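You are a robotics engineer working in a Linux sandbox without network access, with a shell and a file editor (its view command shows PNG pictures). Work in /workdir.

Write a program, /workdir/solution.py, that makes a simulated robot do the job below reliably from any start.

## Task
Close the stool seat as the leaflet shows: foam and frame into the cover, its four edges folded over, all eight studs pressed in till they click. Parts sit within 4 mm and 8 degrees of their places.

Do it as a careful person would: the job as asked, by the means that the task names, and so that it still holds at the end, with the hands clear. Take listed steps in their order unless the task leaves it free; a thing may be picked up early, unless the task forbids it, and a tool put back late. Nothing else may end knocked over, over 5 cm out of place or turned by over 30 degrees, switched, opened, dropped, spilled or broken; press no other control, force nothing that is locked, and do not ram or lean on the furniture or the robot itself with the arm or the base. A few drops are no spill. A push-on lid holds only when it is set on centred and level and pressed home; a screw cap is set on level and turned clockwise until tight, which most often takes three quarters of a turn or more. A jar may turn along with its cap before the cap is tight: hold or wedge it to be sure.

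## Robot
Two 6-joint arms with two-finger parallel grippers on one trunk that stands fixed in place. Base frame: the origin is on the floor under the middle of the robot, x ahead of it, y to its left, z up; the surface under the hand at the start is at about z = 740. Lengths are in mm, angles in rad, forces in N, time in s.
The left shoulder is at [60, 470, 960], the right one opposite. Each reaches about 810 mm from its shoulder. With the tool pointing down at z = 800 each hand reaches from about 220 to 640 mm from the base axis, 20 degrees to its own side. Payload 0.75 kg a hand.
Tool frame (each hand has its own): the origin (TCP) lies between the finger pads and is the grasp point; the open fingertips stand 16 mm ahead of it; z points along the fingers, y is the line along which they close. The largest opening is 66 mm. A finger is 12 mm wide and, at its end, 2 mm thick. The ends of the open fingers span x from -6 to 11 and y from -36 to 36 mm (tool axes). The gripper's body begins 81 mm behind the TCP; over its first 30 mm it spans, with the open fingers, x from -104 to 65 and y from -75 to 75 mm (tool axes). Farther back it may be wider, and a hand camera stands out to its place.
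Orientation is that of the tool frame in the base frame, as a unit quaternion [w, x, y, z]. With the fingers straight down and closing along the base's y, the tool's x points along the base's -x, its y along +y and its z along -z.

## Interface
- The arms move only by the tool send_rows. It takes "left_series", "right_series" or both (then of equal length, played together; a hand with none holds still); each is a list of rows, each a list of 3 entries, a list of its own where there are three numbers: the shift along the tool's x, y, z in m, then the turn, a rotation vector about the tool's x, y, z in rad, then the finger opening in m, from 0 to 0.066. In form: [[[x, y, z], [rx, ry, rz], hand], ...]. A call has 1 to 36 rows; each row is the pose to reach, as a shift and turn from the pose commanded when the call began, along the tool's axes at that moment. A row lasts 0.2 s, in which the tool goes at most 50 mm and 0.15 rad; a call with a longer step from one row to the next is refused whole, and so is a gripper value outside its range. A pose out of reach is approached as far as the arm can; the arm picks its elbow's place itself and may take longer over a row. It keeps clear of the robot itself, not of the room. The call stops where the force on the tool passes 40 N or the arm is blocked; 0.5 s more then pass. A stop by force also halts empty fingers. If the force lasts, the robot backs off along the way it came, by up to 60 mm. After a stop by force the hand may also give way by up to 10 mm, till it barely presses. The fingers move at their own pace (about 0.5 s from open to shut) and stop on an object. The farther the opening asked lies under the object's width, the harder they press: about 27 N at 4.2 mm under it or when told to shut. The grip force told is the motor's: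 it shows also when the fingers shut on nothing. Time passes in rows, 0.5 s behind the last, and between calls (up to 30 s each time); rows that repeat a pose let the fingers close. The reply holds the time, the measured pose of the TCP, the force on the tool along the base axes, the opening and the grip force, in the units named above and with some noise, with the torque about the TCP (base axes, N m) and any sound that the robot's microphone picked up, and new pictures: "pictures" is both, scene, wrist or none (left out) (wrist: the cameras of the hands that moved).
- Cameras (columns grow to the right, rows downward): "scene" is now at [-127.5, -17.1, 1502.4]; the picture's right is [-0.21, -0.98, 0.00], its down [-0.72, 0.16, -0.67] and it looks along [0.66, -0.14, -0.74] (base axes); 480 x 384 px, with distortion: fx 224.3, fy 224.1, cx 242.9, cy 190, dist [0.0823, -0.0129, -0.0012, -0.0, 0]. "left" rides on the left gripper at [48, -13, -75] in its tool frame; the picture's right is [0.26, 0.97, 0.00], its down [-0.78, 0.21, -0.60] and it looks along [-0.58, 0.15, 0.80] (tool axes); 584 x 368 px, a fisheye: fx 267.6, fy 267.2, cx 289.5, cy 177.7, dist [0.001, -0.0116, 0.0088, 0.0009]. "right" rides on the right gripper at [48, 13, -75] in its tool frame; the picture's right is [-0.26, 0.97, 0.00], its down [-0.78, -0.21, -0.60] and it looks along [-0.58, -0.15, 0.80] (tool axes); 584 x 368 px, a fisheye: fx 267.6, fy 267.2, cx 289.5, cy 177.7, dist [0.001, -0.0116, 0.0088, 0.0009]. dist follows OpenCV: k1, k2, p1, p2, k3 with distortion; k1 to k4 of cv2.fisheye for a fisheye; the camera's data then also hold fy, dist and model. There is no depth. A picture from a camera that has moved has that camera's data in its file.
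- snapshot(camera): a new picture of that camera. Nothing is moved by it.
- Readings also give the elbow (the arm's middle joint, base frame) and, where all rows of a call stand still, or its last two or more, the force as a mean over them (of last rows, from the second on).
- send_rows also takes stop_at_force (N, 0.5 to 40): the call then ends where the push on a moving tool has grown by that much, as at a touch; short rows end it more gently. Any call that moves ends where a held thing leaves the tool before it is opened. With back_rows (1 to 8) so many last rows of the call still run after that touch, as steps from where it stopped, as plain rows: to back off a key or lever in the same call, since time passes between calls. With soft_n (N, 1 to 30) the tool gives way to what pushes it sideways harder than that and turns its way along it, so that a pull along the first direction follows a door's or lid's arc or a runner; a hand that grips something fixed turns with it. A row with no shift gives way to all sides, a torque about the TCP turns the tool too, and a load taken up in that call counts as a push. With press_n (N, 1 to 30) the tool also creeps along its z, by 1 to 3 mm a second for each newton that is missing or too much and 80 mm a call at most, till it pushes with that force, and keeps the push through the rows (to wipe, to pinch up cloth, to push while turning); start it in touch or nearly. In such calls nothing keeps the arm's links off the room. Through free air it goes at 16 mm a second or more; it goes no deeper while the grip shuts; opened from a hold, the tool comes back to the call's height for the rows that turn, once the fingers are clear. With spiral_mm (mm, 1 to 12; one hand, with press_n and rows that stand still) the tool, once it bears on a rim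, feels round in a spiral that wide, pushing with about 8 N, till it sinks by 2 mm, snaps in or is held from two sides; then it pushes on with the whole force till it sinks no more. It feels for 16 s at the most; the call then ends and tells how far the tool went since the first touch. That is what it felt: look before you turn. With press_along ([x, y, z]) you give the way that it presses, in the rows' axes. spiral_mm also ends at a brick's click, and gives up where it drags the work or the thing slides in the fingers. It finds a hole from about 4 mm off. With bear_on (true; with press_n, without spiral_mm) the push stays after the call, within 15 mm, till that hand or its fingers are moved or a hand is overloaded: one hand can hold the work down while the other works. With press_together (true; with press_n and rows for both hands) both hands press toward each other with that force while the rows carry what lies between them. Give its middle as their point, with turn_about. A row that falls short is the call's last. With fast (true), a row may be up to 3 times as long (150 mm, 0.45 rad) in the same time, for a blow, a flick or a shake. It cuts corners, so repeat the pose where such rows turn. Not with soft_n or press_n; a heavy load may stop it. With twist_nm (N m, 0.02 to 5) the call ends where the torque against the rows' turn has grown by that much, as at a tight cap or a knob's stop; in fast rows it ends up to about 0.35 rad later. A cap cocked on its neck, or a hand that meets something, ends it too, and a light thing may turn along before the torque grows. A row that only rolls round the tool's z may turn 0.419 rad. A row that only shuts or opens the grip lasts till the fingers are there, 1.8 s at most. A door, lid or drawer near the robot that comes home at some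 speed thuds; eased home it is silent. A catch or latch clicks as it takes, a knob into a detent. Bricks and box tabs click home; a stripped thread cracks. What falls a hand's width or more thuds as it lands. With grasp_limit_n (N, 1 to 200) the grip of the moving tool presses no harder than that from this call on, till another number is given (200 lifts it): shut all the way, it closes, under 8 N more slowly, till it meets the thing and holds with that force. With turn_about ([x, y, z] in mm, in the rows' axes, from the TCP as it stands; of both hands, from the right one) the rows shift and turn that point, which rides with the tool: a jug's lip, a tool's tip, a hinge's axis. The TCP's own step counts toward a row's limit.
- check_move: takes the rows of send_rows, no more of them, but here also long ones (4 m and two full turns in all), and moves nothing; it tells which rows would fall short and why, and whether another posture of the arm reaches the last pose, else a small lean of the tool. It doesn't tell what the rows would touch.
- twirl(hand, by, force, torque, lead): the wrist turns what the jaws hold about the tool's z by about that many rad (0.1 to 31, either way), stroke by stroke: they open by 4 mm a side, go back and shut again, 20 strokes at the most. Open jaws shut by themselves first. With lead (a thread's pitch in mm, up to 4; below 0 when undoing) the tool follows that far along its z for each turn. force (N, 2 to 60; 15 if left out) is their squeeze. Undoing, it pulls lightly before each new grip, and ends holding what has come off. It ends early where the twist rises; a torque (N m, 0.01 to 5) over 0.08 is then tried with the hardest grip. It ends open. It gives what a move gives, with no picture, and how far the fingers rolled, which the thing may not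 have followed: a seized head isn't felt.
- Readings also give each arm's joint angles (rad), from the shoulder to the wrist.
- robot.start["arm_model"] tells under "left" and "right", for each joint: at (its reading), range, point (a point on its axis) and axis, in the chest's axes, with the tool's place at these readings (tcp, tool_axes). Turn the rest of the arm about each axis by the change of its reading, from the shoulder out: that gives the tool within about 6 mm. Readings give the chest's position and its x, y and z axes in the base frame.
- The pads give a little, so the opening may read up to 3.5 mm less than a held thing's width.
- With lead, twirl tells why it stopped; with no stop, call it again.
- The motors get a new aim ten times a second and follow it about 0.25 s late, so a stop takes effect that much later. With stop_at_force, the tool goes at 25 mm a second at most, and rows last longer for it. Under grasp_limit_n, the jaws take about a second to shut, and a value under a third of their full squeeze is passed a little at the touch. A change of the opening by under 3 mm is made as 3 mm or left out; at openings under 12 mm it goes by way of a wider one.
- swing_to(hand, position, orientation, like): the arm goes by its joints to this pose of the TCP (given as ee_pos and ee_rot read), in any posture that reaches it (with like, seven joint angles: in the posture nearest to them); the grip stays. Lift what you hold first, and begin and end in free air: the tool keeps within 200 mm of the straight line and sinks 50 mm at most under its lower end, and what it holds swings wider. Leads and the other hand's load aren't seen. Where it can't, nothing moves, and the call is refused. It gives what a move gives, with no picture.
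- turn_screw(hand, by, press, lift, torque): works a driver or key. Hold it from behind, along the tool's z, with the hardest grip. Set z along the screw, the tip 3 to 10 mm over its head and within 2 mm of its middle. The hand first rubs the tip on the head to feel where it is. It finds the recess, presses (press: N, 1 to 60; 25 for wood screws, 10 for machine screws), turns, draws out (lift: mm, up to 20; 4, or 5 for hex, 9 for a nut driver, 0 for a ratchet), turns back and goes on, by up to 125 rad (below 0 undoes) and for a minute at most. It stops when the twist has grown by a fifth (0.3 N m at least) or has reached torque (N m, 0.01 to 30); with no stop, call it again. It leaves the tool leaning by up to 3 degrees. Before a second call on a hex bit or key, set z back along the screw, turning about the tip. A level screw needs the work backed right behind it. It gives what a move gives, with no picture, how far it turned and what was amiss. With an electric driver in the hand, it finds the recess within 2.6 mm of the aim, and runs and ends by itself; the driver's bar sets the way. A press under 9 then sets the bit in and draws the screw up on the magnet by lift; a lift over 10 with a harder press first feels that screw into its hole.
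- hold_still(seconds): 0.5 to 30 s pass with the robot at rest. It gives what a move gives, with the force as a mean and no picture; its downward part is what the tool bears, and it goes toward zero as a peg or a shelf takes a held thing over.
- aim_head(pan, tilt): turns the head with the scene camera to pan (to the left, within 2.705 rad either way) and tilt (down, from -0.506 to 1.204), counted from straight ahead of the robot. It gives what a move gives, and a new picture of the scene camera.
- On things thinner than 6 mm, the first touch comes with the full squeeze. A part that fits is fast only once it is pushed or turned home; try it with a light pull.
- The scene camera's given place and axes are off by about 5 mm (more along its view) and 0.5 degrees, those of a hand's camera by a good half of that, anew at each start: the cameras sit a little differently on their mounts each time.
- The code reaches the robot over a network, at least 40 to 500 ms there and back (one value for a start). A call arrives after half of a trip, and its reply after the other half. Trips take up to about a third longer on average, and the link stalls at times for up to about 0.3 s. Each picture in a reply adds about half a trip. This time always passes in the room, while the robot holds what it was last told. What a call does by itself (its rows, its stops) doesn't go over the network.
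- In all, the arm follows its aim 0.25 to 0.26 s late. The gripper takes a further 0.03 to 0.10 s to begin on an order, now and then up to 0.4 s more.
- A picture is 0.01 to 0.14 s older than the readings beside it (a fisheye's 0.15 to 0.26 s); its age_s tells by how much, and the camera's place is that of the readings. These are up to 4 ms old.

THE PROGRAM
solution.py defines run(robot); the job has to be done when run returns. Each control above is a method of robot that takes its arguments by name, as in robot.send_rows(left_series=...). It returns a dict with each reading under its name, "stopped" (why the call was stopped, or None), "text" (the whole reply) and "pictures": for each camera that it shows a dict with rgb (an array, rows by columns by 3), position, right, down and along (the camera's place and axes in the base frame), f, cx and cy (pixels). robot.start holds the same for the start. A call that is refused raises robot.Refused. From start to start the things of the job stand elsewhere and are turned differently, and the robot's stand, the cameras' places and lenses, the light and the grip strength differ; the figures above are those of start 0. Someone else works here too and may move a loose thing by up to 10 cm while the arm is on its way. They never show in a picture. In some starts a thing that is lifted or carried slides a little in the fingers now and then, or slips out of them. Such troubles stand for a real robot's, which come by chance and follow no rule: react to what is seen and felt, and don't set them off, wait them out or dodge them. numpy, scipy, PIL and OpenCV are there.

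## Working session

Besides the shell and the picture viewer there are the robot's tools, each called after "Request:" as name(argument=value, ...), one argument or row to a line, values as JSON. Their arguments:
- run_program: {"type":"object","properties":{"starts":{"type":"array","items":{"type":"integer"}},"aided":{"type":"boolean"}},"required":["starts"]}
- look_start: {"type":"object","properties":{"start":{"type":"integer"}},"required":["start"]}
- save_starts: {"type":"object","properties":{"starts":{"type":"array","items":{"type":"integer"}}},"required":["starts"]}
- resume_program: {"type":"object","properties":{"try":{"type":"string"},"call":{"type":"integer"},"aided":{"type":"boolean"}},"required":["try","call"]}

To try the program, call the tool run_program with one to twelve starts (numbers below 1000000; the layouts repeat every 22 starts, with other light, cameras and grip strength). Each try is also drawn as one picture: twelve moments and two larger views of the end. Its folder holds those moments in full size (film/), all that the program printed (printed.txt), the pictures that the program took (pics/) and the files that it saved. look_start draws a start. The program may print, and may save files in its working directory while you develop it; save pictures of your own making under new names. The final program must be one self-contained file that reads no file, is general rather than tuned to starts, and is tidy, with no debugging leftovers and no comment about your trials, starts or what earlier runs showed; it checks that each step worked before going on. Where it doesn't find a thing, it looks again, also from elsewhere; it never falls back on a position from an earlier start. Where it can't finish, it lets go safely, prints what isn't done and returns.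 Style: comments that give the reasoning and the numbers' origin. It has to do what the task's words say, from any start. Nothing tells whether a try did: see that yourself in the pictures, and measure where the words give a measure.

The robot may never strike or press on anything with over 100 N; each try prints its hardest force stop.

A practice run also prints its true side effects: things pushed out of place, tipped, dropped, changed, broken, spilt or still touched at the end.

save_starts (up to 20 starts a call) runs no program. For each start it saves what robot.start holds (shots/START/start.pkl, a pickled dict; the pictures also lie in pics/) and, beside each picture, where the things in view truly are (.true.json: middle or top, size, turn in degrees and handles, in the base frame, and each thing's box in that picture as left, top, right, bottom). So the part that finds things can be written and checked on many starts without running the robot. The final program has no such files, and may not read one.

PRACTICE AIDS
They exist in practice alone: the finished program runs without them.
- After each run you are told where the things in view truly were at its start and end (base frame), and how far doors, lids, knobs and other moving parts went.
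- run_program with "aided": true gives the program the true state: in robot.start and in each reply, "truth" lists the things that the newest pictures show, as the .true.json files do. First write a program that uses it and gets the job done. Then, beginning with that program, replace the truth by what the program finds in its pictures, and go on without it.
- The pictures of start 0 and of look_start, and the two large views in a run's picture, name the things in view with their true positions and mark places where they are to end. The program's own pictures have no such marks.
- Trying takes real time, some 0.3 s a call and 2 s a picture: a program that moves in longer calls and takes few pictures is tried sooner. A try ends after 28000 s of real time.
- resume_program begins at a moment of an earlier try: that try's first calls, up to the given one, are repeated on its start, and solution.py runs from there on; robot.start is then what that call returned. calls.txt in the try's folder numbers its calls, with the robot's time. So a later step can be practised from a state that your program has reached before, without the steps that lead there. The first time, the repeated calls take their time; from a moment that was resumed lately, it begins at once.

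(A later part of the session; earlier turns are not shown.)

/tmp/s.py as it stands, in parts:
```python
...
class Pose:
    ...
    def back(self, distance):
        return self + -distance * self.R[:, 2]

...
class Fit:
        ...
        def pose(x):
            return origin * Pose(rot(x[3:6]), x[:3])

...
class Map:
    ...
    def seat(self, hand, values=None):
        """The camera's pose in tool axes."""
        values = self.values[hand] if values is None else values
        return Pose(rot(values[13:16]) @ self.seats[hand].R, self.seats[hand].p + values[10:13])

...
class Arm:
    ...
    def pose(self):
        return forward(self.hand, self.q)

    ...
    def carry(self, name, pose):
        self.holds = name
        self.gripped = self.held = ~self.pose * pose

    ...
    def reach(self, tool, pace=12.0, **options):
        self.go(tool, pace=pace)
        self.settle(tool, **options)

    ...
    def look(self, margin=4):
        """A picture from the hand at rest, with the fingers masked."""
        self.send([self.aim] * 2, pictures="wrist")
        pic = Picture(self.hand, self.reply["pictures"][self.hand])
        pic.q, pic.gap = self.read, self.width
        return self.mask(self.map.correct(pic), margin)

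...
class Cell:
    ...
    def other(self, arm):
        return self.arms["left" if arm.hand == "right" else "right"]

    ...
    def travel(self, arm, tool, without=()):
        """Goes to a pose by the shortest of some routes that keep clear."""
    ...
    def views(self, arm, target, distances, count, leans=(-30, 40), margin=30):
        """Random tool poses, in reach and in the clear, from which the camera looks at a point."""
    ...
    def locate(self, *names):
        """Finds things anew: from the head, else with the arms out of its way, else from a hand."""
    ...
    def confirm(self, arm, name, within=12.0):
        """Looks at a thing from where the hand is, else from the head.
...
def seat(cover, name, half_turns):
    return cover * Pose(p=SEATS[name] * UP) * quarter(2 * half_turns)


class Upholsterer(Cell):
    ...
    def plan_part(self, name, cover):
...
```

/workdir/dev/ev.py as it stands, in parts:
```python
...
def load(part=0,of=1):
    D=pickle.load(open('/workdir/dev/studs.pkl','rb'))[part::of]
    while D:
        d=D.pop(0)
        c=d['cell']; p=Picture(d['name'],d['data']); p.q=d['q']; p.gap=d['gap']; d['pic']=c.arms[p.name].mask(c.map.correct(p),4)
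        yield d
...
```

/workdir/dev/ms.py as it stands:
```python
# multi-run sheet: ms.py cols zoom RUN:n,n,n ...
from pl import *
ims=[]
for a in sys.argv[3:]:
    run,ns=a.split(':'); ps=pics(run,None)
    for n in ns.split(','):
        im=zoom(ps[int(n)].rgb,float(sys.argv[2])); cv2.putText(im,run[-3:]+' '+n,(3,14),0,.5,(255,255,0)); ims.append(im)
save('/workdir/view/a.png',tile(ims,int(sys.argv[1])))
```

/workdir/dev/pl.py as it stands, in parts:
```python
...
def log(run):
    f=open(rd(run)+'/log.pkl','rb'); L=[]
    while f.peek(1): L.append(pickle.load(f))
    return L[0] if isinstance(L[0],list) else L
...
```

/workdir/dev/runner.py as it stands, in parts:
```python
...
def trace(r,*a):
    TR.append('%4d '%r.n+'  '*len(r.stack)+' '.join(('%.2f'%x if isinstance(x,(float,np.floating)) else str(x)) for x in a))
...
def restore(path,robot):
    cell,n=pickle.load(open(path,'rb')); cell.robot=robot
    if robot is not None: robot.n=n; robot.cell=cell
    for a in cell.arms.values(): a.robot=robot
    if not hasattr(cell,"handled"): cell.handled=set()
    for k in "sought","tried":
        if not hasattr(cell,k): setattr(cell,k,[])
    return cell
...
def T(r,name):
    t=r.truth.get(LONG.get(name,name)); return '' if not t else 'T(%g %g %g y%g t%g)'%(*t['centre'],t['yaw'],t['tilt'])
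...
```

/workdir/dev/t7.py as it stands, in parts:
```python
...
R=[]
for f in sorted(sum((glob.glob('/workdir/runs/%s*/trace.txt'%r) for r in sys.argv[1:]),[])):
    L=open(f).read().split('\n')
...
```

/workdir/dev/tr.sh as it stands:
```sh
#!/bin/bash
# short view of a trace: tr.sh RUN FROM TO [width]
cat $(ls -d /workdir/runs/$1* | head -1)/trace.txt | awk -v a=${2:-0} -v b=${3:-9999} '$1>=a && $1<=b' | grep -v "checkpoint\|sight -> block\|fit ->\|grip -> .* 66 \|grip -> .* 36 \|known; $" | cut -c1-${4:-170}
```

```bash
cd /workdir; dev/tr.sh 058_start13 20 200 190 | head -70; echo ======; dev/tr.sh 058_start18 60 240 200 | head -90
```

```text
  25   locate -> cover(364.9 18.2 740.2 y89.6 t0.0)T(364 16 764 y-90 t0) foam(352.8 350.2 739.8 y4.6 t0.0)T(350 349 760 y5 t0) frame(366.1 -320.3 740.0 y-2.2 t0.0)T(365 -323 750 y-2 t0)
  25   calibrate left .
  43   locate -> cover(362.8 19.0 740.2 y89.8 t0.0)T(364 16 764 y-90 t0) foam(349.9 350.8 739.8 y4.7 t0.0)T(350 349 760 y5 t0) frame(365.0 -319.4 740.0 y-2.0 t0.0)T(365 -323 750 y-2 t0)
  44   locate -> cover(362.8 19.0 740.2 y89.8 t0.0)T(364 16 764 y-90 t0) foam(349.9 350.8 739.8 y4.7 t0.0)T(350 349 760 y5 t0) frame(365.0 -319.4 740.0 y-2.0 t0.0)T(365 -323 750 y-2 t0) leaf
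  44   see_room -> wall -618 leaflet(633.4 -39.2 740.0 y1.0 t0.0) block left(545.3 302.3 740.0 y90.3 t0.0) block right(544.7 -355.8 740.0 y89.7 t0.0)
  44   sweep 8 8
  45     locate -> cover(362.8 18.9 740.2 y89.8 t0.0)T(364 16 764 y-90 t0)
  47     note_studs -> 3 known; (676 -370 761 t1 p12) (634 -301 762 t1 p9) (559 -205 761 t2 p11)
  49     note_studs -> 5 known; (675 380 761 t1 p0) (529 471 759 t1 p0)
  51     note_studs -> 7 known; (556 161 761 t1 p5) (682 252 761 t2 p0)
  53     note_studs -> 8 known; (444 -507 747 t177 p0)
  53 put_in foam
  54   locate -> foam(349.9 351.0 739.8 y4.8 t0.0)T(350 349 760 y5 t0) cover(362.8 18.9 740.2 y89.8 t0.0)T(364 16 764 y-90 t0)
  54   draw_cover [406.   0. 740.]
  57     sight -> cover n68/274 s0.93 (362.8 19.0 738.5 y89.9 t0.1)T(364 16 764 y-90 t0)
  68     locate -> cover(362.9 -1.4 740.1 y89.8 t0.0)T(364 -5 764 y-90 t0)
  68   take_part foam
  69     grip -> left 48 48.1 at [324.68 440.96 995.93] F[ 0.3  0.1 -2.5]
  71     sight -> foam n119/234 s1.00 (348.4 351.3 740.3 y4.7 t0.2)T(350 349 760 y5 t0)
  73     sight -> foam n90/234 s0.99 (348.3 351.5 740.5 y4.6 t0.1)T(350 349 760 y5 t0)
  76     grip -> left 0 24.0 at [348.31 356.17 760.94] F[-2.5 -0.5  7.3]
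  79   watch right foam
  81     sight -> cover n105/176 s1.00 (362.8 -1.7 739.2 y90.0 t0.2)T(364 -5 764 y-90 t0)
  81   see_load -> n63/74 s0.85 (360.8 2.2 838.2 y-89.9 t0.6)T(363 -2 859 y-90 t1) rel(3.7 2.1 99.1 y-180.0 t0.8) F[-6.9 13.8 -1.9]
  86     sight -> cover n115/198 s1.00 (362.9 -1.5 739.4 y90.1 t0.1)T(364 -5 764 y-90 t0)
  86   see_load -> n61/72 s0.85 (363.2 -1.9 819.2 y-89.4 t0.6)T(365 -4 838 y-90 t1) rel(-0.6 -0.2 79.8 y-179.5 t0.4) F[ 2.5 -4.5  2.5]
  88     sight -> cover n117/208 s1.00 (362.6 -1.5 739.7 y90.0 t0.2)T(364 -5 764 y-90 t0)
  88   see_load -> n58/70 s0.83 (362.0 -1.6 796.3 y-89.9 t0.6)T(365 -4 815 y-90 t0) rel(-0.3 0.7 56.6 y-179.9 t0.4) F[ 1.4 -1.7  3. ]
  90     sight -> cover n152/240 s1.00 (362.6 -1.7 739.7 y89.9 t0.3)T(364 -5 764 y-90 t0)
  90   see_load -> n57/66 s0.86 (363.3 -2.5 744.9 y-90.1 t0.7)T(365 -5 764 y-90 t0) rel(-0.8 -0.6 5.2 y179.9 t0.5) F[-1.4 -0.5  4.4]
  92   grip -> left 48 48.1 at [369.2   -2.97 763.27] F[ 1.3 -1.6  3.5]
  94 put_in frame
  95   locate -> frame(365.0 -320.1 739.9 y-2.2 t0.0)T(365 -323 750 y-2 t0) cover(363.0 -1.4 740.1 y89.8 t0.0)T(364 -5 764 y-90 t0)
  95   take_part frame
  97     sight -> frame n94/334 s1.00 (366.2 -319.1 740.3 y-2.0 t0.5)T(365 -323 750 y-2 t0)
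 104     sight -> frame n87/334 s0.98 (366.3 -318.7 739.4 y-1.9 t0.4)T(365 -323 750 y-2 t0)
 110     grip -> right 0 54.0 at [ 474.22 -321.25  745.9 ] F[2.9 0.2 7.1]
 113   watch left frame
 116     sight -> cover n124/187 s0.99 (363.0 -1.9 739.4 y89.7 t0.2)T(364 -5 764 y-90 t0)
 116   see_load -> n220/315 s0.83 (359.6 -5.0 835.7 y-90.2 t1.9)T(361 -7 845 y-90 t2) rel(-3.5 3.4 96.2 y-180.0 t1.7) F[ 2.3  2.5 -0.4]
 122     sight -> cover n146/226 s0.96 (362.8 -1.5 739.0 y89.6 t0.2)T(364 -5 764 y-90 t0)
 122   see_load -> n230/315 s0.84 (363.0 -0.2 820.7 y-89.9 t0.2)T(364 -3 830 y-90 t0) rel(1.0 -0.1 81.7 y-179.5 t0.3) F[ 7.6  9.2 -9.2]
 132     sight -> cover n153/242 s0.99 (363.0 -1.5 739.1 y89.6 t0.1)T(364 -5 764 y-90 t0)
 132   see_load -> n266/307 s0.98 (363.0 -1.8 796.4 y-90.4 t0.3)T(364 -5 805 y-90 t0) rel(-0.4 -0.0 57.3 y180.0 t0.4) F[-0.5 -0.1 -4.3]
 134     sight -> cover n151/238 s0.98 (362.6 -1.4 739.0 y89.7 t0.2)T(364 -5 764 y-90 t0)
 134   see_load -> n264/305 s0.98 (363.2 -1.7 783.9 y-90.3 t0.2)T(365 -4 793 y-90 t0) rel(-0.4 -0.5 45.0 y180.0 t0.4) F[-8.5 -9.   3.1]
 136   grip -> right 60 60.2 at [ 365.78 -108.63  788.92] F[1.7 1.8 0.6]
 138 fold 1
 138   draw_cover [406.   0. 740.]
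 138 TROUBLE in fold an edge is out of reach
 138 recover
 141   locate -> cover(363.3 -2.9 740.1 y89.8 t0.0)T(364 -6 764 y-90 t0)
 141 fold 1
 141   draw_cover [406.   0. 740.]
 141 TROUBLE in fold an edge is out of reach
 141 recover
 144   locate -> cover(363.3 -2.9 740.2 y89.8 t0.0)T(364 -6 764 y-90 t0)
 144 fold 1
 144   draw_cover [406.   0. 740.]
 144 TROUBLE in fold an edge is out of reach
 144 recover
 147   locate -> cover(363.3 -2.9 740.2 y89.8 t0.0)T(364 -6 764 y-90 t0)
 147 fold 1
 147   draw_cover [406.   0. 740.]
 147 TROUBLE in fold an edge is out of reach
======
  63     note_studs -> 6 known; (608 186 761 t1 p5) (669 202 761 t6 p7)
  65 put_in foam
  66   locate -> foam(358.3 351.7 739.8 y2.2 t0.0)T(361 351 760 y2 t0) cover(365.1 -9.8 740.1 y85.3 t0.0)T(371 -11 764 y-95 t0)
  66   draw_cover [406.   0. 740.]
  69     sight -> cover n60/274 s0.88 (365.6 -9.4 737.3 y85.1 t0.6)T(371 -11 764 y-95 t0)
  76     locate -> cover(366.6 6.8 740.1 y86.3 t0.0)T(372 6 764 y-93 t0)
  78     sight -> cover NoneT(372 6 764 y-93 t0)
  79     sight -> cover n172/192 s0.90 (366.6 6.8 740.0 y86.4 t0.0)T(372 6 764 y-93 t0)
  89     locate -> cover(407.1 4.5 740.2 y90.0 t0.0)T(414 4 764 y-90 t0)
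  89   take_part foam
  90     grip -> left 48 48.1 at [325.88 439.75 993.94] F[ 7.  -0.3  0.9]
  92     sight -> foam n122/234 s0.98 (356.6 351.1 740.2 y2.2 t0.2)T(361 351 760 y2 t0)
  94     sight -> foam n90/234 s0.99 (356.7 351.0 740.3 y2.2 t0.3)T(361 351 760 y2 t0)
  99     grip -> left 0 27.0 at [356.62 357.8  760.91] F[-1. -1.  6.]
 102   watch right foam
 104     sight -> cover n126/178 s0.98 (407.9 5.0 739.8 y90.0 t0.1)T(414 4 764 y-90 t0)
 104   see_load -> n61/70 s0.87 (405.0 7.1 832.7 y-89.6 t0.6)T(411 5 852 y-90 t1) rel(2.3 3.0 92.9 y-179.6 t0.6) F[-8.2 15.1 -1.9]
 111     sight -> cover n146/199 s0.98 (407.9 4.6 740.2 y89.9 t0.1)T(414 4 764 y-90 t0)
 111   see_load -> n58/69 s0.84 (407.9 5.5 818.9 y-90.1 t0.1)T(414 5 837 y-90 t0) rel(1.0 -0.1 78.7 y180.0 t0.0) F[ 2.6 -4.3  2.8]
 113     sight -> cover n157/208 s0.99 (408.2 4.5 740.3 y89.9 t0.1)T(414 4 764 y-90 t0)
 113   see_load -> n56/66 s0.85 (408.0 3.7 798.1 y-90.1 t0.0)T(414 4 814 y-90 t0) rel(-0.9 0.1 57.8 y-180.0 t0.1) F[ 3.4 -2.7  3.1]
 115     sight -> cover n169/224 s0.97 (408.2 4.3 740.0 y90.0 t0.1)T(414 3 764 y-90 t0)
 115   see_load -> n52/62 s0.84 (407.6 4.9 747.6 y-90.0 t0.2)T(414 5 764 y-90 t0) rel(0.6 0.6 7.7 y180.0 t0.3) F[-2.7  1.   9.2]
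 117   grip -> left 48 47.7 at [416.27   5.76 768.19] F[ 0.9 -2.3  3.6]
 119 put_in frame
 120   locate -> frame(324.9 -328.1 740.0 y175.0 t0.0)T(331 -330 750 y-5 t0) cover(407.4 4.2 740.1 y90.0 t0.0)T(414 3 764 y-90 t0)
 120   take_part frame
 122     sight -> frame n87/331 s0.99 (325.7 -328.4 740.0 y174.9 t0.5)T(331 -330 750 y-5 t0)
 125     sight -> frame n83/332 s0.99 (325.8 -328.4 739.6 y174.9 t0.3)T(331 -330 750 y-5 t0)
 128     grip -> right 0 54.1 at [ 433.63 -336.35  747.27] F[4.3 1.4 9.4]
 130     !! heard None stopped stopped in row 8 (right hand): the held thing left the tool; the commanded pose is now the measured one put_in/take_part
 130   TROUBLE in take_part the frame has slipped out of the fingers
 130 recover
 135   locate -> cover(407.4 4.2 740.2 y90.0 t0.0)T(414 3 764 y-90 t0)
 135 put_in frame
 135   seek frame
 140   sight -> cover n128/274 s0.88 (403.1 3.1 743.3 y89.9 t0.6)T(414 3 764 y-90 t0)
 140   take_part frame
 142     sight -> frame n88/327 s0.97 (324.5 -333.1 740.2 y175.0 t0.5)T(330 -335 750 y-5 t0)
 144     sight -> frame n83/330 s0.99 (324.5 -332.6 739.6 y175.1 t0.3)T(330 -335 750 y-5 t0)
 147     grip -> right 0 54.1 at [ 432.63 -342.15  747.81] F[-2.9  0.   5.8]
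 149     !! heard None stopped stopped in row 8 (right hand): the held thing left the tool; the commanded pose is now the measured one put_in/take_part
 149   TROUBLE in take_part the frame has slipped out of the fingers
 149 recover
 154   locate -> cover(407.4 4.2 740.1 y90.0 t0.0)T(414 3 764 y-90 t0)
 154 put_in frame
 154   seek frame
 159   sight -> cover n66/274 s1.00 (407.7 4.0 739.2 y89.9 t0.4)T(414 3 764 y-90 t0)
 159   take_part frame
 161     sight -> frame n88/306 s0.98 (314.1 -334.9 740.1 y175.6 t0.6)T(319 -336 750 y-4 t0)
 163     sight -> frame n84/307 s1.00 (314.1 -334.6 739.3 y175.5 t0.4)T(319 -336 750 y-4 t0)
 167     grip -> right 0 54.1 at [ 421.97 -343.63  745.95] F[-0.6  0.7  5.8]
 169     !! heard None stopped stopped in row 10 (right hand): the held thing left the tool; the commanded pose is now the measured one put_in/take_part
 169   TROUBLE in take_part the frame has slipped out of the fingers
 169 recover
 174   locate -> cover(407.4 4.2 740.2 y90.0 t0.0)T(414 3 764 y-90 t0)
 174 put_in frame
 174   seek frame
 179   sight -> cover n88/274 s1.00 (408.3 3.6 740.0 y90.1 t0.2)T(414 3 764 y-90 t0)
 179   take_part frame
 181     sight -> frame n88/300 s1.00 (311.3 -335.2 740.1 y175.7 t0.5)T(317 -337 750 y-4 t0)
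 186     sight -> frame n84/301 s1.00 (311.3 -334.9 739.7 y175.6 t0.3)T(317 -337 750 y-4 t0)
 190     grip -> right 0 54.1 at [ 419.63 -344.41  746.2 ] F[0.7 1.5 5.3]
 192     !! heard None stopped stopped in row 10 (right hand): the held thing left the tool; the commanded pose is now the measured one put_in/take_part
 192   TROUBLE in take_part the frame has slipped out of the fingers
 192 recover
 197   locate -> cover(407.4 4.2 740.1 y90.0 t0.0)T(414 3 764 y-90 t0)
 197 put_in frame
 197   seek frame
 202   sight -> cover n141/274 s0.92 (407.8 0.8 741.0 y89.8 t0.6)T(414 3 764 y-90 t0)
 202   take_part frame
 204     sight -> frame n87/289 s0.99 (304.2 -335.4 739.9 y176.2 t0.5)T(310 -337 750 y-4 t0)
 207     sight -> frame n84/291 s1.00 (304.6 -335.1 739.3 y176.0 t0.4)T(310 -337 750 y-4 t0)
 210     grip -> right 0 54.1 at [ 412.45 -343.37  746.36] F[-7.3 -3.2  5.9]
 212     !! heard None stopped stopped in row 10 (right hand): the held thing left the tool; the commanded pose is now the measured one put_in/take_part
 212   TROUBLE in take_part the frame has slipped out of the fingers
 212 recover
 217   locate -> cover(407.4 4.2 740.1 y90.0 t0.0)T(414 3 764 y-90 t0)
 217 put_in frame
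 217   seek frame
 222   sight -> cover n136/274 s0.99 (409.4 3.7 740.6 y90.0 t0.2)T(414 3 764 y-90 t0)
 222   take_part frame
 224     sight -> frame n86/292 s0.98 (304.6 -334.8 739.8 y177.0 t0.6)T(310 -337 750 y-3 t0)
 226     sight -> frame n84/292 s1.00 (304.6 -334.7 739.5 y177.0 t0.4)T(310 -337 750 y-3 t0)
 229     grip -> right 0 54.1 at [ 412.43 -340.44  746.07] F[4.1 1.9 8.4]
 231     !! heard None stopped stopped in row 10 (right hand): the held thing left the tool; the commanded pose is now the measured one put_in/take_part
 231   TROUBLE in take_part the frame has slipped out of the fingers
```

```bash
cd /workdir; python3 dev/ms.py 3 1 058_start18:120,125,140,144 && python3 - <<'EOF'
import sys; sys.path.insert(0,'/workdir/dev')
from pl import *
L=log('058_start18')
for e in L:
    if 126<=e['n']<=131 or 147<=e['n']<=150:
        r=e['reply']; print(e['n'],e['call'],len(e['args'].get('right_series',[])),r.get('right_ee_pos'),r.get('right_ee_rot'),r.get('right_finger_gap'),r.get('right_grasp_force'),r.get('right_force'),r.get('right_wrist_torque'),r.get('stopped'))
EOF
ls runs/058_start18/film
```

```text
126 send_rows 3 [440.9, -332.3, 784.2] [-0.01, 0.721, -0.693, 0.015] 65.9 0.0 [3.5, 0.8, 5.3] [-0.08, 0.3, -0.05] None
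127 send_rows 8 [439.4, -330.5, 762.2] [-0.007, 0.718, -0.696, 0.012] 65.9 0.1 [2.0, 0.8, 3.9] [-0.18, 0.31, 0.03] None
128 send_rows 3 [439.6, -330.2, 761.8] [-0.009, 0.717, -0.696, 0.012] 54.1 24.8 [4.3, 1.4, 9.4] [-0.01, 0.54, -0.06] None
129 send_rows 2 [439.1, -332.1, 762.2] [-0.006, 0.719, -0.695, 0.011] 54.1 25.0 [6.9, 4.2, -9.8] [0.12, -0.79, -0.08] None
130 send_rows 12 [438.3, -334.0, 829.8] [-0.001, 0.717, -0.697, 0.011] 0.0 19.5 [-1.7, 0.0, 0.1] [-0.03, -0.03, 0.02] stopped in row 8 (right hand): the held thing left the tool; the commanded pose is now the measured one
131 send_rows 11 [439.7, -334.1, 895.5] [-0.007, 0.714, -0.699, 0.015] 0.0 19.7 [-1.9, -0.8, -6.6] [0.06, -0.31, 0.07] None
147 send_rows 3 [438.5, -336.0, 762.4] [-0.011, 0.719, -0.694, 0.014] 54.1 25.0 [-2.9, 0.0, 5.8] [0.04, -0.37, -0.01] None
148 send_rows 2 [437.4, -336.8, 762.8] [-0.007, 0.72, -0.693, 0.013] 54.1 25.8 [-1.1, -1.5, -10.1] [0.26, -0.75, -0.08] None
149 send_rows 12 [436.5, -338.0, 829.1] [-0.002, 0.721, -0.693, 0.015] 0.0 17.6 [-1.5, -0.5, -0.1] [-0.02, -0.01, 0.03] stopped in row 8 (right hand): the held thing left the tool; the commanded pose is now the measured one
150 send_rows 11 [438.1, -338.5, 894.0] [-0.005, 0.719, -0.694, 0.019] 0.0 17.8 [-0.5, -1.5, -5.9] [0.08, -0.29, 0.03] None
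00_0s.png
01_24s.png
02_63s.png
03_99s.png
04_127s.png
05_195s.png
06_232s.png
07_318s.png
08_399s.png
09_471s.png
10_522s.png
11_588s.png
```

View /workdir/view/a.png

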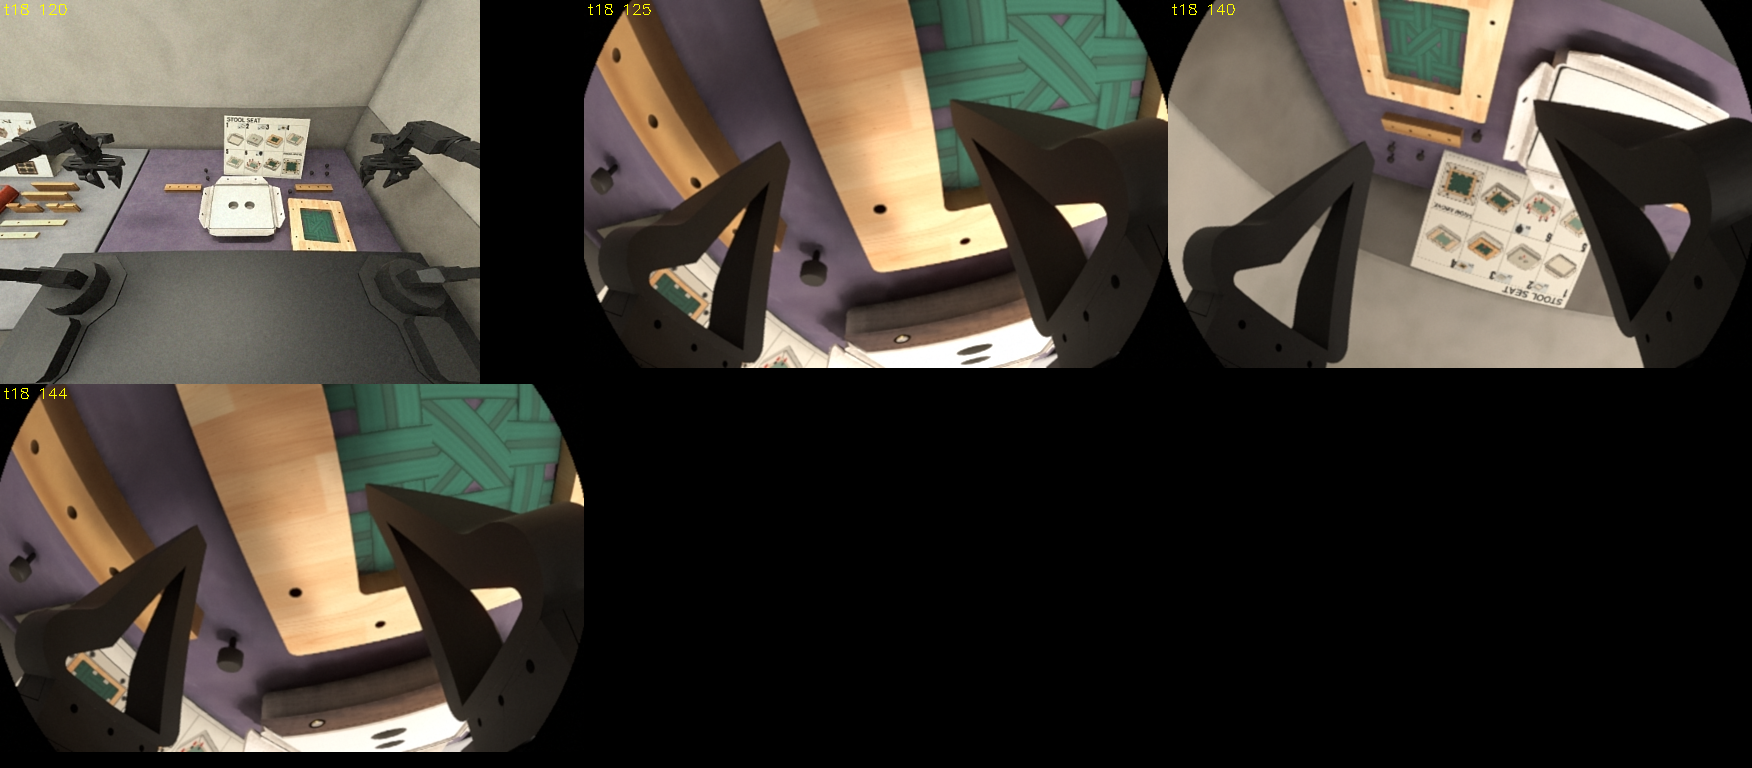

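```bash
cd /workdir; cp dev/exp.py dev/exp_full.py; cat > dev/exp.py <<'EOF'
def experiment(robot):
    c=restore('/workdir/runs/058_start18/ck_0119.pkl',robot)
    c.locate('frame','cover')
    arm,grip=c.plan_part('frame',c.things['cover']); w=c.other(arm)
    arm.grip(66); c.travel(arm,(c.things['frame']*grip).back(70)); c.confirm(arm,'frame')
    tool=c.things['frame']*grip
    arm.reach(tool.back(22),6); arm.go(tool,pace=6); arm.grip(0); arm.carry('frame',c.things['frame'])
    # watcher looks along -y at the gap between plate and table
    best_=None
    for t in c.views(w,np.array([200,-250,790.]),(300,420),3000,(20,75),25):
        e=t(c.map.seat(w.hand).p); s=e[2]+0.5*abs(e[0]-260)
        if best_ is None or s<best_[0]: best_=s,t,e
    print('eye',best_[2]); c.travel(w,best_[1])
    for z in (3,20,35,50,65,80):
        try: arm.go(tool+z*UP,pace=5,free=False)
        except Trouble as e: print(e); break
        w.look(); print(z,robot.n,arm.pose.p,arm.force,arm.reply['right_wrist_torque'],T(robot,'frame'))
EOF
```

```text
(no output)
```

Request:
resume_program(
  try="058_start18",
  call=119,
  aided=true,
)

```text
start 18: the program ran to its end; ended at 356 s after 14 calls; force stops 0; side effects: none; picture: runs/059_start18/film.png
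truly, at the start (base frame, mm): sewn seat cover middle [371.0, -11.0, 764.0], turned -95.0 degrees; cored foam cushion middle [361.0, 351.0, 760.0], turned 2.0 degrees; webbed stool frame middle [331.0, -330.0, 750.0], turned -5.0 degrees; seat stud middle [421.0, 183.0, 754.0], turned 140.0 degrees; seat stud middle [673.0, 202.0, 754.0], turned 88.0 degrees; seat stud middle [495.0, 190.0, 754.0], turned 13.0 degrees; seat stud middle [612.0, 186.0, 754.0], turned -65.0 degrees; seat stud middle [519.0, -237.0, 754.0], turned 46.0 degrees; seat stud middle [709.0, -472.0, 754.0], turned 165.0 degrees; seat stud middle [652.0, -375.0, 754.0], turned -142.0 degrees; seat stud middle [645.0, -454.0, 754.0], turned 35.0 degrees; left cover edge middle [384.0, 149.0, 790.0], turned to 132.0 degrees (shut 0.0, open 140.0); right cover edge middle [358.0, -171.0, 790.0], turned to 132.0 degrees (shut 0.0, open 140.0); front cover edge middle [226.0, 1.0, 790.0], turned to 132.0 degrees (shut 0.0, open 140.0); back cover edge middle [516.0, -23.0, 790.0], turned to 132.0 degrees (shut 0.0, open 140.0); stud block middle [546.0, -360.0, 752.0], turned -90.0 degrees
truly, at the end (base frame, mm): sewn seat cover middle [414.0, 3.0, 764.0], turned -90.0 degrees; cored foam cushion middle [415.0, 5.0, 764.0], turned -90.0 degrees; webbed stool frame middle [332.0, -331.0, 750.0], turned -5.0 degrees; seat stud middle [652.0, -375.0, 754.0], turned -142.0 degrees; seat stud middle [645.0, -454.0, 754.0], turned 35.0 degrees; front cover edge middle [269.0, 3.0, 790.0], turned to 132.2 degrees (shut 0.0, open 140.0); stud block middle [546.0, -360.0, 752.0], turned -90.0 degrees; right cover edge middle [415.0, -157.0, 790.0], turned to 132.2 degrees (shut 0.0, open 140.0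); left cover edge middle [414.0, 164.0, 790.0], turned to 132.2 degrees (shut 0.0, open 140.0); back cover edge middle [560.0, 4.0, 790.0], turned to 132.2 degrees (shut 0.0, open 140.0); leaflet middle [735.0, -114.0, 873.0], turned -95.0 degrees; stud block middle [546.0, 300.0, 752.0], turned -90.0 degrees
truly, parts that move: left cover edge turns from 0 (shut) to 140 (open) degrees: 132 at the start, 132 to 132.2 on the way, 132.2 at the end; right cover edge turns from 0 (shut) to 140 (open) degrees: 132 at the start, 132 to 132.2 on the way, 132.2 at the end; front cover edge turns from 0 (shut) to 140 (open) degrees: 132 at the start, 132 to 132.2 on the way, 132.2 at the end; back cover edge turns from 0 (shut) to 140 (open) degrees: 132 at the start, 132 to 132.2 on the way, 132.2 at the end
eye [270.64  78.21 846.  ]
3 128 [ 432.99 -336.22  763.82] [ 5.9  1.  -9.8] [-0.12, -0.6, 0.0] T(330 -331 750 y-5 t0)
20 130 [ 432.11 -336.66  776.94] [ -2.   -0.7 -13. ] [0.06, -0.91, 0.08] T(330 -331 764 y-5 t1)
35 132 [ 431.79 -336.07  791.33] [ -1.    0.2 -13.3] [0.04, -0.9, 0.05] T(329 -330 769 y-5 t3)
the frame has slipped out of the fingers
calls 133 pics 5 real 22 s cpu 2
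```

```bash
cd /workdir; python3 dev/ms.py 2 1.4 059_start18:128,130,132
```

```text
(no output)
```

View /workdir/view/a.png

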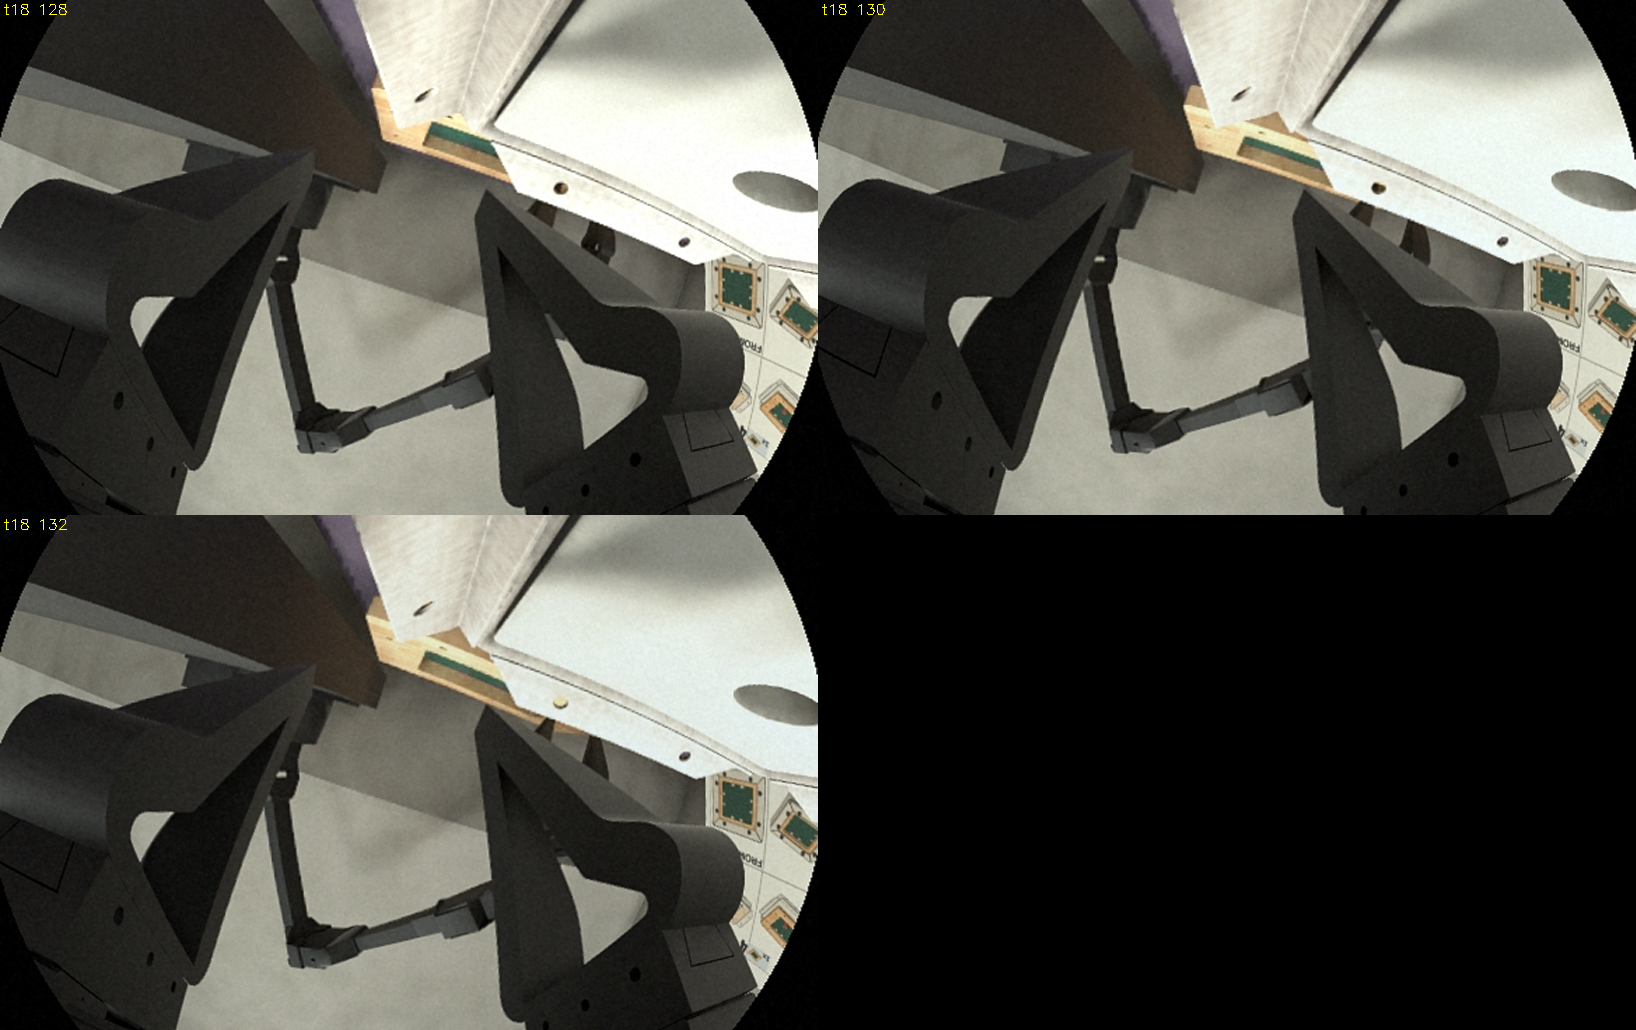

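```bash
cd /workdir; python3 - <<'EOF'
s=open('dev/exp.py').read()
s=s.replace("    for z in (3,20,35,50,65,80):","    arm.go(tool+3*UP,tool+[35,0,3],pace=5,free=False); tool=tool+[35,0,0]\n    for z in (3,20,35,50,65,80,100,100,100):")
open('dev/exp.py','w').write(s)
EOF
grep -h "grip -> .* 0 5[0-9]" runs/05[78]*/trace.txt | head -0; python3 - <<'EOF'
import sys; sys.path.insert(0,'/workdir/dev')
from pl import *
for run in sorted(glob.glob('/workdir/runs/05[78]_*')):
    f=open(run+'/log.pkl','rb'); out=None; tr={}
    while f.peek(1):
        e=pickle.load(f); r=e['reply']
        if e['tag']=='put_in/take_part' :
            for h in SIDE:
                if 50<r.get(h+'_finger_gap',0)<58 and r[h+'_grasp_force']>10 and out is None: out=(e['n'],h,r[h+'_finger_gap'],r[h+'_grasp_force'],r[h+'_ee_pos'])
        if out: break
    L=[l for l in open(run+'/trace.txt') if 'see_load' in l and int(l[:4])>out[0]] if out else []
    print(run[-12:],out,L[0][L[0].index('T('):][:30] if L else '', 'SLIP' if 'slipped' in open(run+'/trace.txt').read() else '')
EOF
```

```text
s/057_start1 None  
/057_start10 None  
/057_start11 None  
/057_start15 None  
/057_start17 None  SLIP
/057_start19 None  
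s/057_start2 (202, 'right', 54.0, 33.2, [459.0, -351.9, 760.9]) T(389 -4 844 y-94 t2) rel(-4.2 
s/057_start4 None  
s/057_start5 (115, 'right', 54.3, 26.6, [460.2, -368.9, 761.7])  SLIP
s/057_start6 (106, 'right', 54.0, 33.1, [434.1, -391.3, 762.3]) T(394 -67 849 y-90 t1) rel(-1. 
s/057_start7 None  
s/057_start9 None  
s/058_start0 None  
s/058_start1 None  
/058_start11 None  
/058_start12 None  
/058_start13 (111, 'right', 54.0, 33.1, [474.2, -325.3, 762.3]) T(361 -7 845 y-90 t2) rel(-3.5 
/058_start15 (130, 'right', 54.0, 33.3, [449.2, -350.2, 763.7]) T(400 -16 843 y-90 t2) rel(-4. 
/058_start16 None  
/058_start18 (129, 'right', 54.1, 25.0, [439.1, -332.1, 762.2])  SLIP
s/058_start3 None  
s/058_start5 (124, 'right', 54.3, 26.2, [458.7, -369.7, 761.3]) T(407 -43 846 y-89 t2) rel(-0. 
s/058_start6 (132, 'right', 54.0, 32.6, [433.6, -391.7, 761.6]) T(403 -67 849 y-90 t1) rel(-1. 
s/058_start8 None  
```

Request:
resume_program(
  try="058_start18",
  call=119,
  aided=true,
)

```text
start 18: the program ran to its end; ended at 379 s after 27 calls; force stops 0; side effects: wseat frame is still touched; picture: runs/060_start18/film.png
truly, at the start (base frame, mm): sewn seat cover middle [371.0, -11.0, 764.0], turned -95.0 degrees; cored foam cushion middle [361.0, 351.0, 760.0], turned 2.0 degrees; webbed stool frame middle [331.0, -330.0, 750.0], turned -5.0 degrees; seat stud middle [421.0, 183.0, 754.0], turned 140.0 degrees; seat stud middle [673.0, 202.0, 754.0], turned 88.0 degrees; seat stud middle [495.0, 190.0, 754.0], turned 13.0 degrees; seat stud middle [612.0, 186.0, 754.0], turned -65.0 degrees; seat stud middle [519.0, -237.0, 754.0], turned 46.0 degrees; seat stud middle [709.0, -472.0, 754.0], turned 165.0 degrees; seat stud middle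 [652.0, -375.0, 754.0], turned -142.0 degrees; seat stud middle [645.0, -454.0, 754.0], turned 35.0 degrees; left cover edge middle [384.0, 149.0, 790.0], turned to 132.0 degrees (shut 0.0, open 140.0); right cover edge middle [358.0, -171.0, 790.0], turned to 132.0 degrees (shut 0.0, open 140.0); front cover edge middle [226.0, 1.0, 790.0], turned to 132.0 degrees (shut 0.0, open 140.0); back cover edge middle [516.0, -23.0, 790.0], turned to 132.0 degrees (shut 0.0, open 140.0); stud block middle [546.0, -360.0, 752.0], turned -90.0 degrees
truly, at the end (base frame, mm): sewn seat cover middle [414.0, 3.0, 764.0], turned -90.0 degrees; cored foam cushion middle [415.0, 5.0, 764.0], turned -90.0 degrees; webbed stool frame middle [364.0, -332.0, 843.0], turned -5.0 degrees; seat stud middle [673.0, 202.0, 754.0], turned 88.0 degrees; seat stud middle [709.0, -472.0, 754.0], turned 165.0 degrees; seat stud middle [652.0, -375.0, 754.0], turned -142.0 degrees; seat stud middle [645.0, -454.0, 754.0], turned 35.0 degrees; front cover edge middle [269.0, 3.0, 790.0], turned to 132.2 degrees (shut 0.0, open 140.0); stud block middle [546.0, -360.0, 752.0], turned -90.0 degrees; right cover edge middle [415.0, -157.0, 790.0], turned to 132.2 degrees (shut 0.0, open 140.0); left cover edge middle [414.0, 164.0, 790.0], turned to 132.2 degrees (shut 0.0, open 140.0); back cover edge middle [560.0, 4.0, 790.0], turned to 132.2 degrees (shut 0.0, open 140.0); leaflet middle [735.0, -114.0, 873.0], turned -95.0 degrees; stud block middle [546.0, 300.0, 752.0], turned -90.0 degrees
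truly, parts that move: left cover edge turns from 0 (shut) to 140 (open) degrees: 132 at the start, 132 to 132.2 on the way, 132.2 at the end; right cover edge turns from 0 (shut) to 140 (open) degrees: 132 at the start, 132 to 132.2 on the way, 132.2 at the end; front cover edge turns from 0 (shut) to 140 (open) degrees: 132 at the start, 132 to 132.2 on the way, 132.2 at the end; back cover edge turns from 0 (shut) to 140 (open) degrees: 132 at the start, 132 to 132.2 on the way, 132.2 at the end
eye [270.64  78.21 846.  ]
3 130 [ 467.76 -335.47  763.76] [ 0.6 -0.9 -6.3] [0.03, 0.48, 0.08] T(365 -331 750 y-4 t0)
20 132 [ 466.66 -336.68  774.68] [ -1.5  -0.9 -11.8] [0.02, -0.91, 0.03] T(364 -332 762 y-5 t0)
35 134 [ 467.05 -336.6   790.91] [ -1.6   1.3 -13.3] [0.02, -0.93, 0.07] T(364 -331 779 y-5 t1)
50 136 [ 468.29 -335.79  807.29] [  6.2   1.6 -11.5] [-0.02, -0.54, -0.04] T(365 -331 795 y-5 t0)
65 138 [ 468.2  -335.15  821.09] [  0.4  -0.1 -12.8] [0.03, -0.94, 0.06] T(365 -330 809 y-5 t0)
80 140 [ 467.32 -336.76  835.99] [  0.7   1.4 -12.2] [0.02, -0.92, 0.02] T(365 -332 824 y-5 t1)
100 142 [ 467.64 -335.39  855.83] [ -1.1  -0.3 -12.5] [0.13, -0.89, 0.03] T(365 -331 844 y-4 t1)
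100 144 [ 468.98 -335.54  856.74] [13.3  5.9 -8. ] [-0.18, -0.32, 0.04] T(366 -331 843 y-5 t0)
100 146 [ 467.45 -336.3   856.28] [  9.2   1.8 -10.2] [0.1, -0.83, -0.01] T(364 -332 843 y-5 t0)
calls 146 pics 11 real 40 s cpu 3
```

```bash
cd /workdir; cp dev/exp_full.py dev/exp.py; grep -n "TROUBLE" runs/058_start5/trace.txt | head -3; dev/tr.sh 058_start5 470 560 230 | cut -c1-230 | head -60
```

```text
318: 525   TROUBLE in see_eyelet an eyelet does not show
325: 533   TROUBLE in see_held the stud does not show in the fingers
332: 540   TROUBLE in see_held the stud does not show in the fingers
 474   study stud(359.4 339.7 752.7 y-119.5 t94.7) sure=False pin=0
 477       note_studs -> 1 known; (362 337 747 t88 p17)
 477     see_stud -> stud(362.1 336.9 746.6 y-117.1 t88.4) sure=True pin=17T(359 352 750 t90)
 477 set_stud
 477   take_stud
 480       note_studs -> 1 known; (361 342 745 t91 p17)
 480     see_stud -> stud(361.4 341.6 745.2 y56.1 t91.1) sure=True pin=17T(359 352 750 t90)
 482       note_studs -> 1 known; (361 341 748 t91 p17)
 482     see_stud -> stud(360.9 340.9 748.2 y55.3 t90.9) sure=True pin=17T(359 352 750 t90)
 487     grip -> left 0 18.6 at [362.47 343.09 746.07] F[-4.4  4.   4.3]
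 489   see_held -> held[ 1.99  0.46 12.02] lean 56.0 world(350.5 325.9 832.6 y75.3 t90.9) tip[360.93 344.08 832.95]T(349 337 834 t90)
 489   plan_setting -> [0, -1.9686460280497742]
 491   see_held -> held[ 1.02  0.2  14.23] lean 59.5 world(269.7 60.9 863.1 y-112.8 t4.1) tip[270.79  61.93 842.16]T(270 69 856 t1)
 491   see_eyelet -> [268.37  61.04 808.72]
 494   see_held -> held[ 1.23  1.2  14.93] lean 55.8 world(268.7 60.3 837.3 y-113.2 t4.7) tip[267.21  59.48 816.33]T(268 69 830 t5)
 494   see_eyelet -> [268.35  60.03 808.73]
 505   lower -> False 1.0@6.9/0.0 1.2@4.9/0.0 0.4@3.2/0.0 1.0@-0.3/0.0 0.5@-0.6/0.0 0.7@-1.7/0.0 1.3@-2.8/0.0 1.6@-4.0/1.5 0.6@-5.3/3.2 0.5@-8.8/2.7 1.3@-11.1/3.2 Fz[ 3  4  3  3  3  4  5  3  6  6 10]
 509   see_held -> held[ 0.82  0.6  15.19] lean 57.7 world(267.9 58.7 839.1 y-112.6 t2.9) tip[268.98  59.   818.12]T(268 68 832 t2)
 509   see_eyelet -> [266.99  61.1  809.59]
 520   lower -> False 3.3@7.9/0.0 1.5@5.5/0.0 0.3@1.7/0.0 1.2@0.2/0.0 1.3@-0.9/0.0 1.2@-2.0/0.0 0.3@-2.0/0.0 1.7@-3.1/1.8 1.9@-4.1/3.8 1.7@-6.4/4.6 1.3@-9.6/4.4 Fz[4 3 4 3 3 4 8 6 6 5 7]
 525   see_held -> held[ 0.57  0.99 15.79] lean 57.8 world(267.8 60.5 838.6 y-112.8 t1.0) tip[267.49  60.6  817.57]T(268 70 831 t4)
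 525   TROUBLE in see_eyelet an eyelet does not show
 525 recover
 530   locate -> cover(369.5 -6.5 740.2 y89.3 t0.0)T(370 -2 764 y-90 t0)
 530 set_stud
 531   see_held -> held[ 1.61  1.   12.29] lean 54.3 world(328.5 442.0 996.2 y0.4 t54.4) tip[311.42 441.3  983.99]T(316 446 993 t54)
 531   plan_setting -> [0, -2.3175278225178397]
 533   TROUBLE in see_held the stud does not show in the fingers
 533 recover
 537   locate -> cover(369.4 -6.6 740.2 y89.3 t0.0)T(370 -2 764 y-90 t0)
 537 set_stud
 538   see_held -> held[ 1.96  0.76 11.58] lean 54.5 world(328.4 442.2 998.9 y0.5 t54.4) tip[311.29 441.53 986.7 ]T(316 446 995 t53)
 538   plan_setting -> [0, -2.1431663039654367]
 540   TROUBLE in see_held the stud does not show in the fingers
 540 recover
 544   locate -> cover(369.5 -6.5 740.2 y89.2 t0.0)T(370 -2 764 y-90 t0)
 544 set_stud
 545   see_held -> held[ 2.19  0.65 11.27] lean 54.7 world(327.8 442.1 998.0 y-0.3 t54.6) tip[310.65 441.7  985.88]T(316 446 994 t53)
 545   plan_setting -> [0, -2.3174462301146317]
 547   TROUBLE in see_held the stud does not show in the fingers
 547 recover
 551   locate -> cover(369.5 -6.5 740.2 y89.3 t0.0)T(370 -2 764 y-90 t0)
 551 set_stud
 552   see_held -> held[ 3.32  0.81 12.23] lean 54.4 world(326.5 440.7 998.4 y-0.1 t54.4) tip[309.47 440.3  986.14]T(315 445 995 t54)
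 552   plan_setting -> [0, -2.1430191872395596]
 554   TROUBLE in see_held the stud does not show in the fingers
 554 recover
 558   locate -> cover(369.5 -6.5 740.2 y89.3 t0.0)T(370 -2 764 y-90 t0)
 558 set_stud
 559   see_held -> held[ 3.31  0.82 12.25] lean 54.3 world(325.5 442.2 998.4 y-0.4 t54.3) tip[308.49 441.79 986.17]T(314 446 995 t54)
 559   plan_setting -> [0, -1.619397297692562]
```

```bash
cd /workdir; python3 dev/ms.py 3 1 058_start5:491,494,509,525,533,540; dev/tr.sh 058_start5 560 620 200 | grep -v "recover\|locate\|set_stud" | head -30
```

```text
 561   see_held -> held[ 3.89  0.19 11.23] lean 53.5 world(268.4 65.5 865.3 y-92.7 t1.4) tip[268.96  65.35 844.34]T(267 70 857 t1)
 561   TROUBLE in see_eyelet an eyelet does not show
 566   see_held -> held[ 3.38  0.79 12.11] lean 54.5 world(325.4 439.5 1000.6 y0.3 t54.4) tip[308.31 438.99 988.35]T(314 444 997 t54)
 566   plan_setting -> [0, -2.317567477931801]
 568   TROUBLE in see_held the stud does not show in the fingers
 573   see_held -> held[ 3.37  0.74 12.19] lean 54.4 world(326.6 440.6 998.4 y0.2 t54.3) tip[309.52 440.19 986.17]T(315 445 995 t54)
 573   plan_setting -> [0, -2.1431197493877736]
 575   TROUBLE in see_held the stud does not show in the fingers
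 580   see_held -> held[ 3.22  0.81 12.55] lean 54.7 world(326.3 441.0 997.3 y0.3 t54.5) tip[309.18 440.32 985.07]T(314 445 994 t54)
 580   plan_setting -> [0, -1.6195141509706552]
 582   see_held -> held[ 3.9   0.29 11.08] lean 54.2 world(269.2 66.9 864.6 y-92.9 t1.2) tip[269.62  66.77 843.59]T(268 71 856 t2)
 582   TROUBLE in see_eyelet an eyelet does not show
 587   see_held -> held[ 3.27  0.86 12.37] lean 54.5 world(327.0 441.8 998.6 y-0.1 t54.2) tip[309.94 441.3  986.33]T(315 446 995 t53)
 587   plan_setting -> [0, -2.3175090093585196]
 589   TROUBLE in see_held the stud does not show in the fingers
 594   see_held -> held[ 3.47  0.82 11.95] lean 54.6 world(325.8 441.6 998.8 y0.2 t54.4) tip[308.78 441.09 986.6 ]T(314 446 995 t54)
 594   plan_setting -> [0, -2.1429116820745535]
 596   see_held -> held[ 4.49  0.69 12.33] lean 61.6 world(270.9 66.3 861.2 y-122.6 t7.6) tip[272.36  68.72 840.38]T(269 72 854 t1)
 596   TROUBLE in see_eyelet an eyelet does not show
 601   see_held -> held[ 3.85  0.52 13.71] lean 54.4 world(327.1 441.2 996.8 y0.1 t54.5) tip[310.04 441.   984.62]T(316 446 993 t54)
 601   plan_setting -> [0, -2.317565013608167]
 603   TROUBLE in see_held the stud does not show in the fingers
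 606 lay_down left
```

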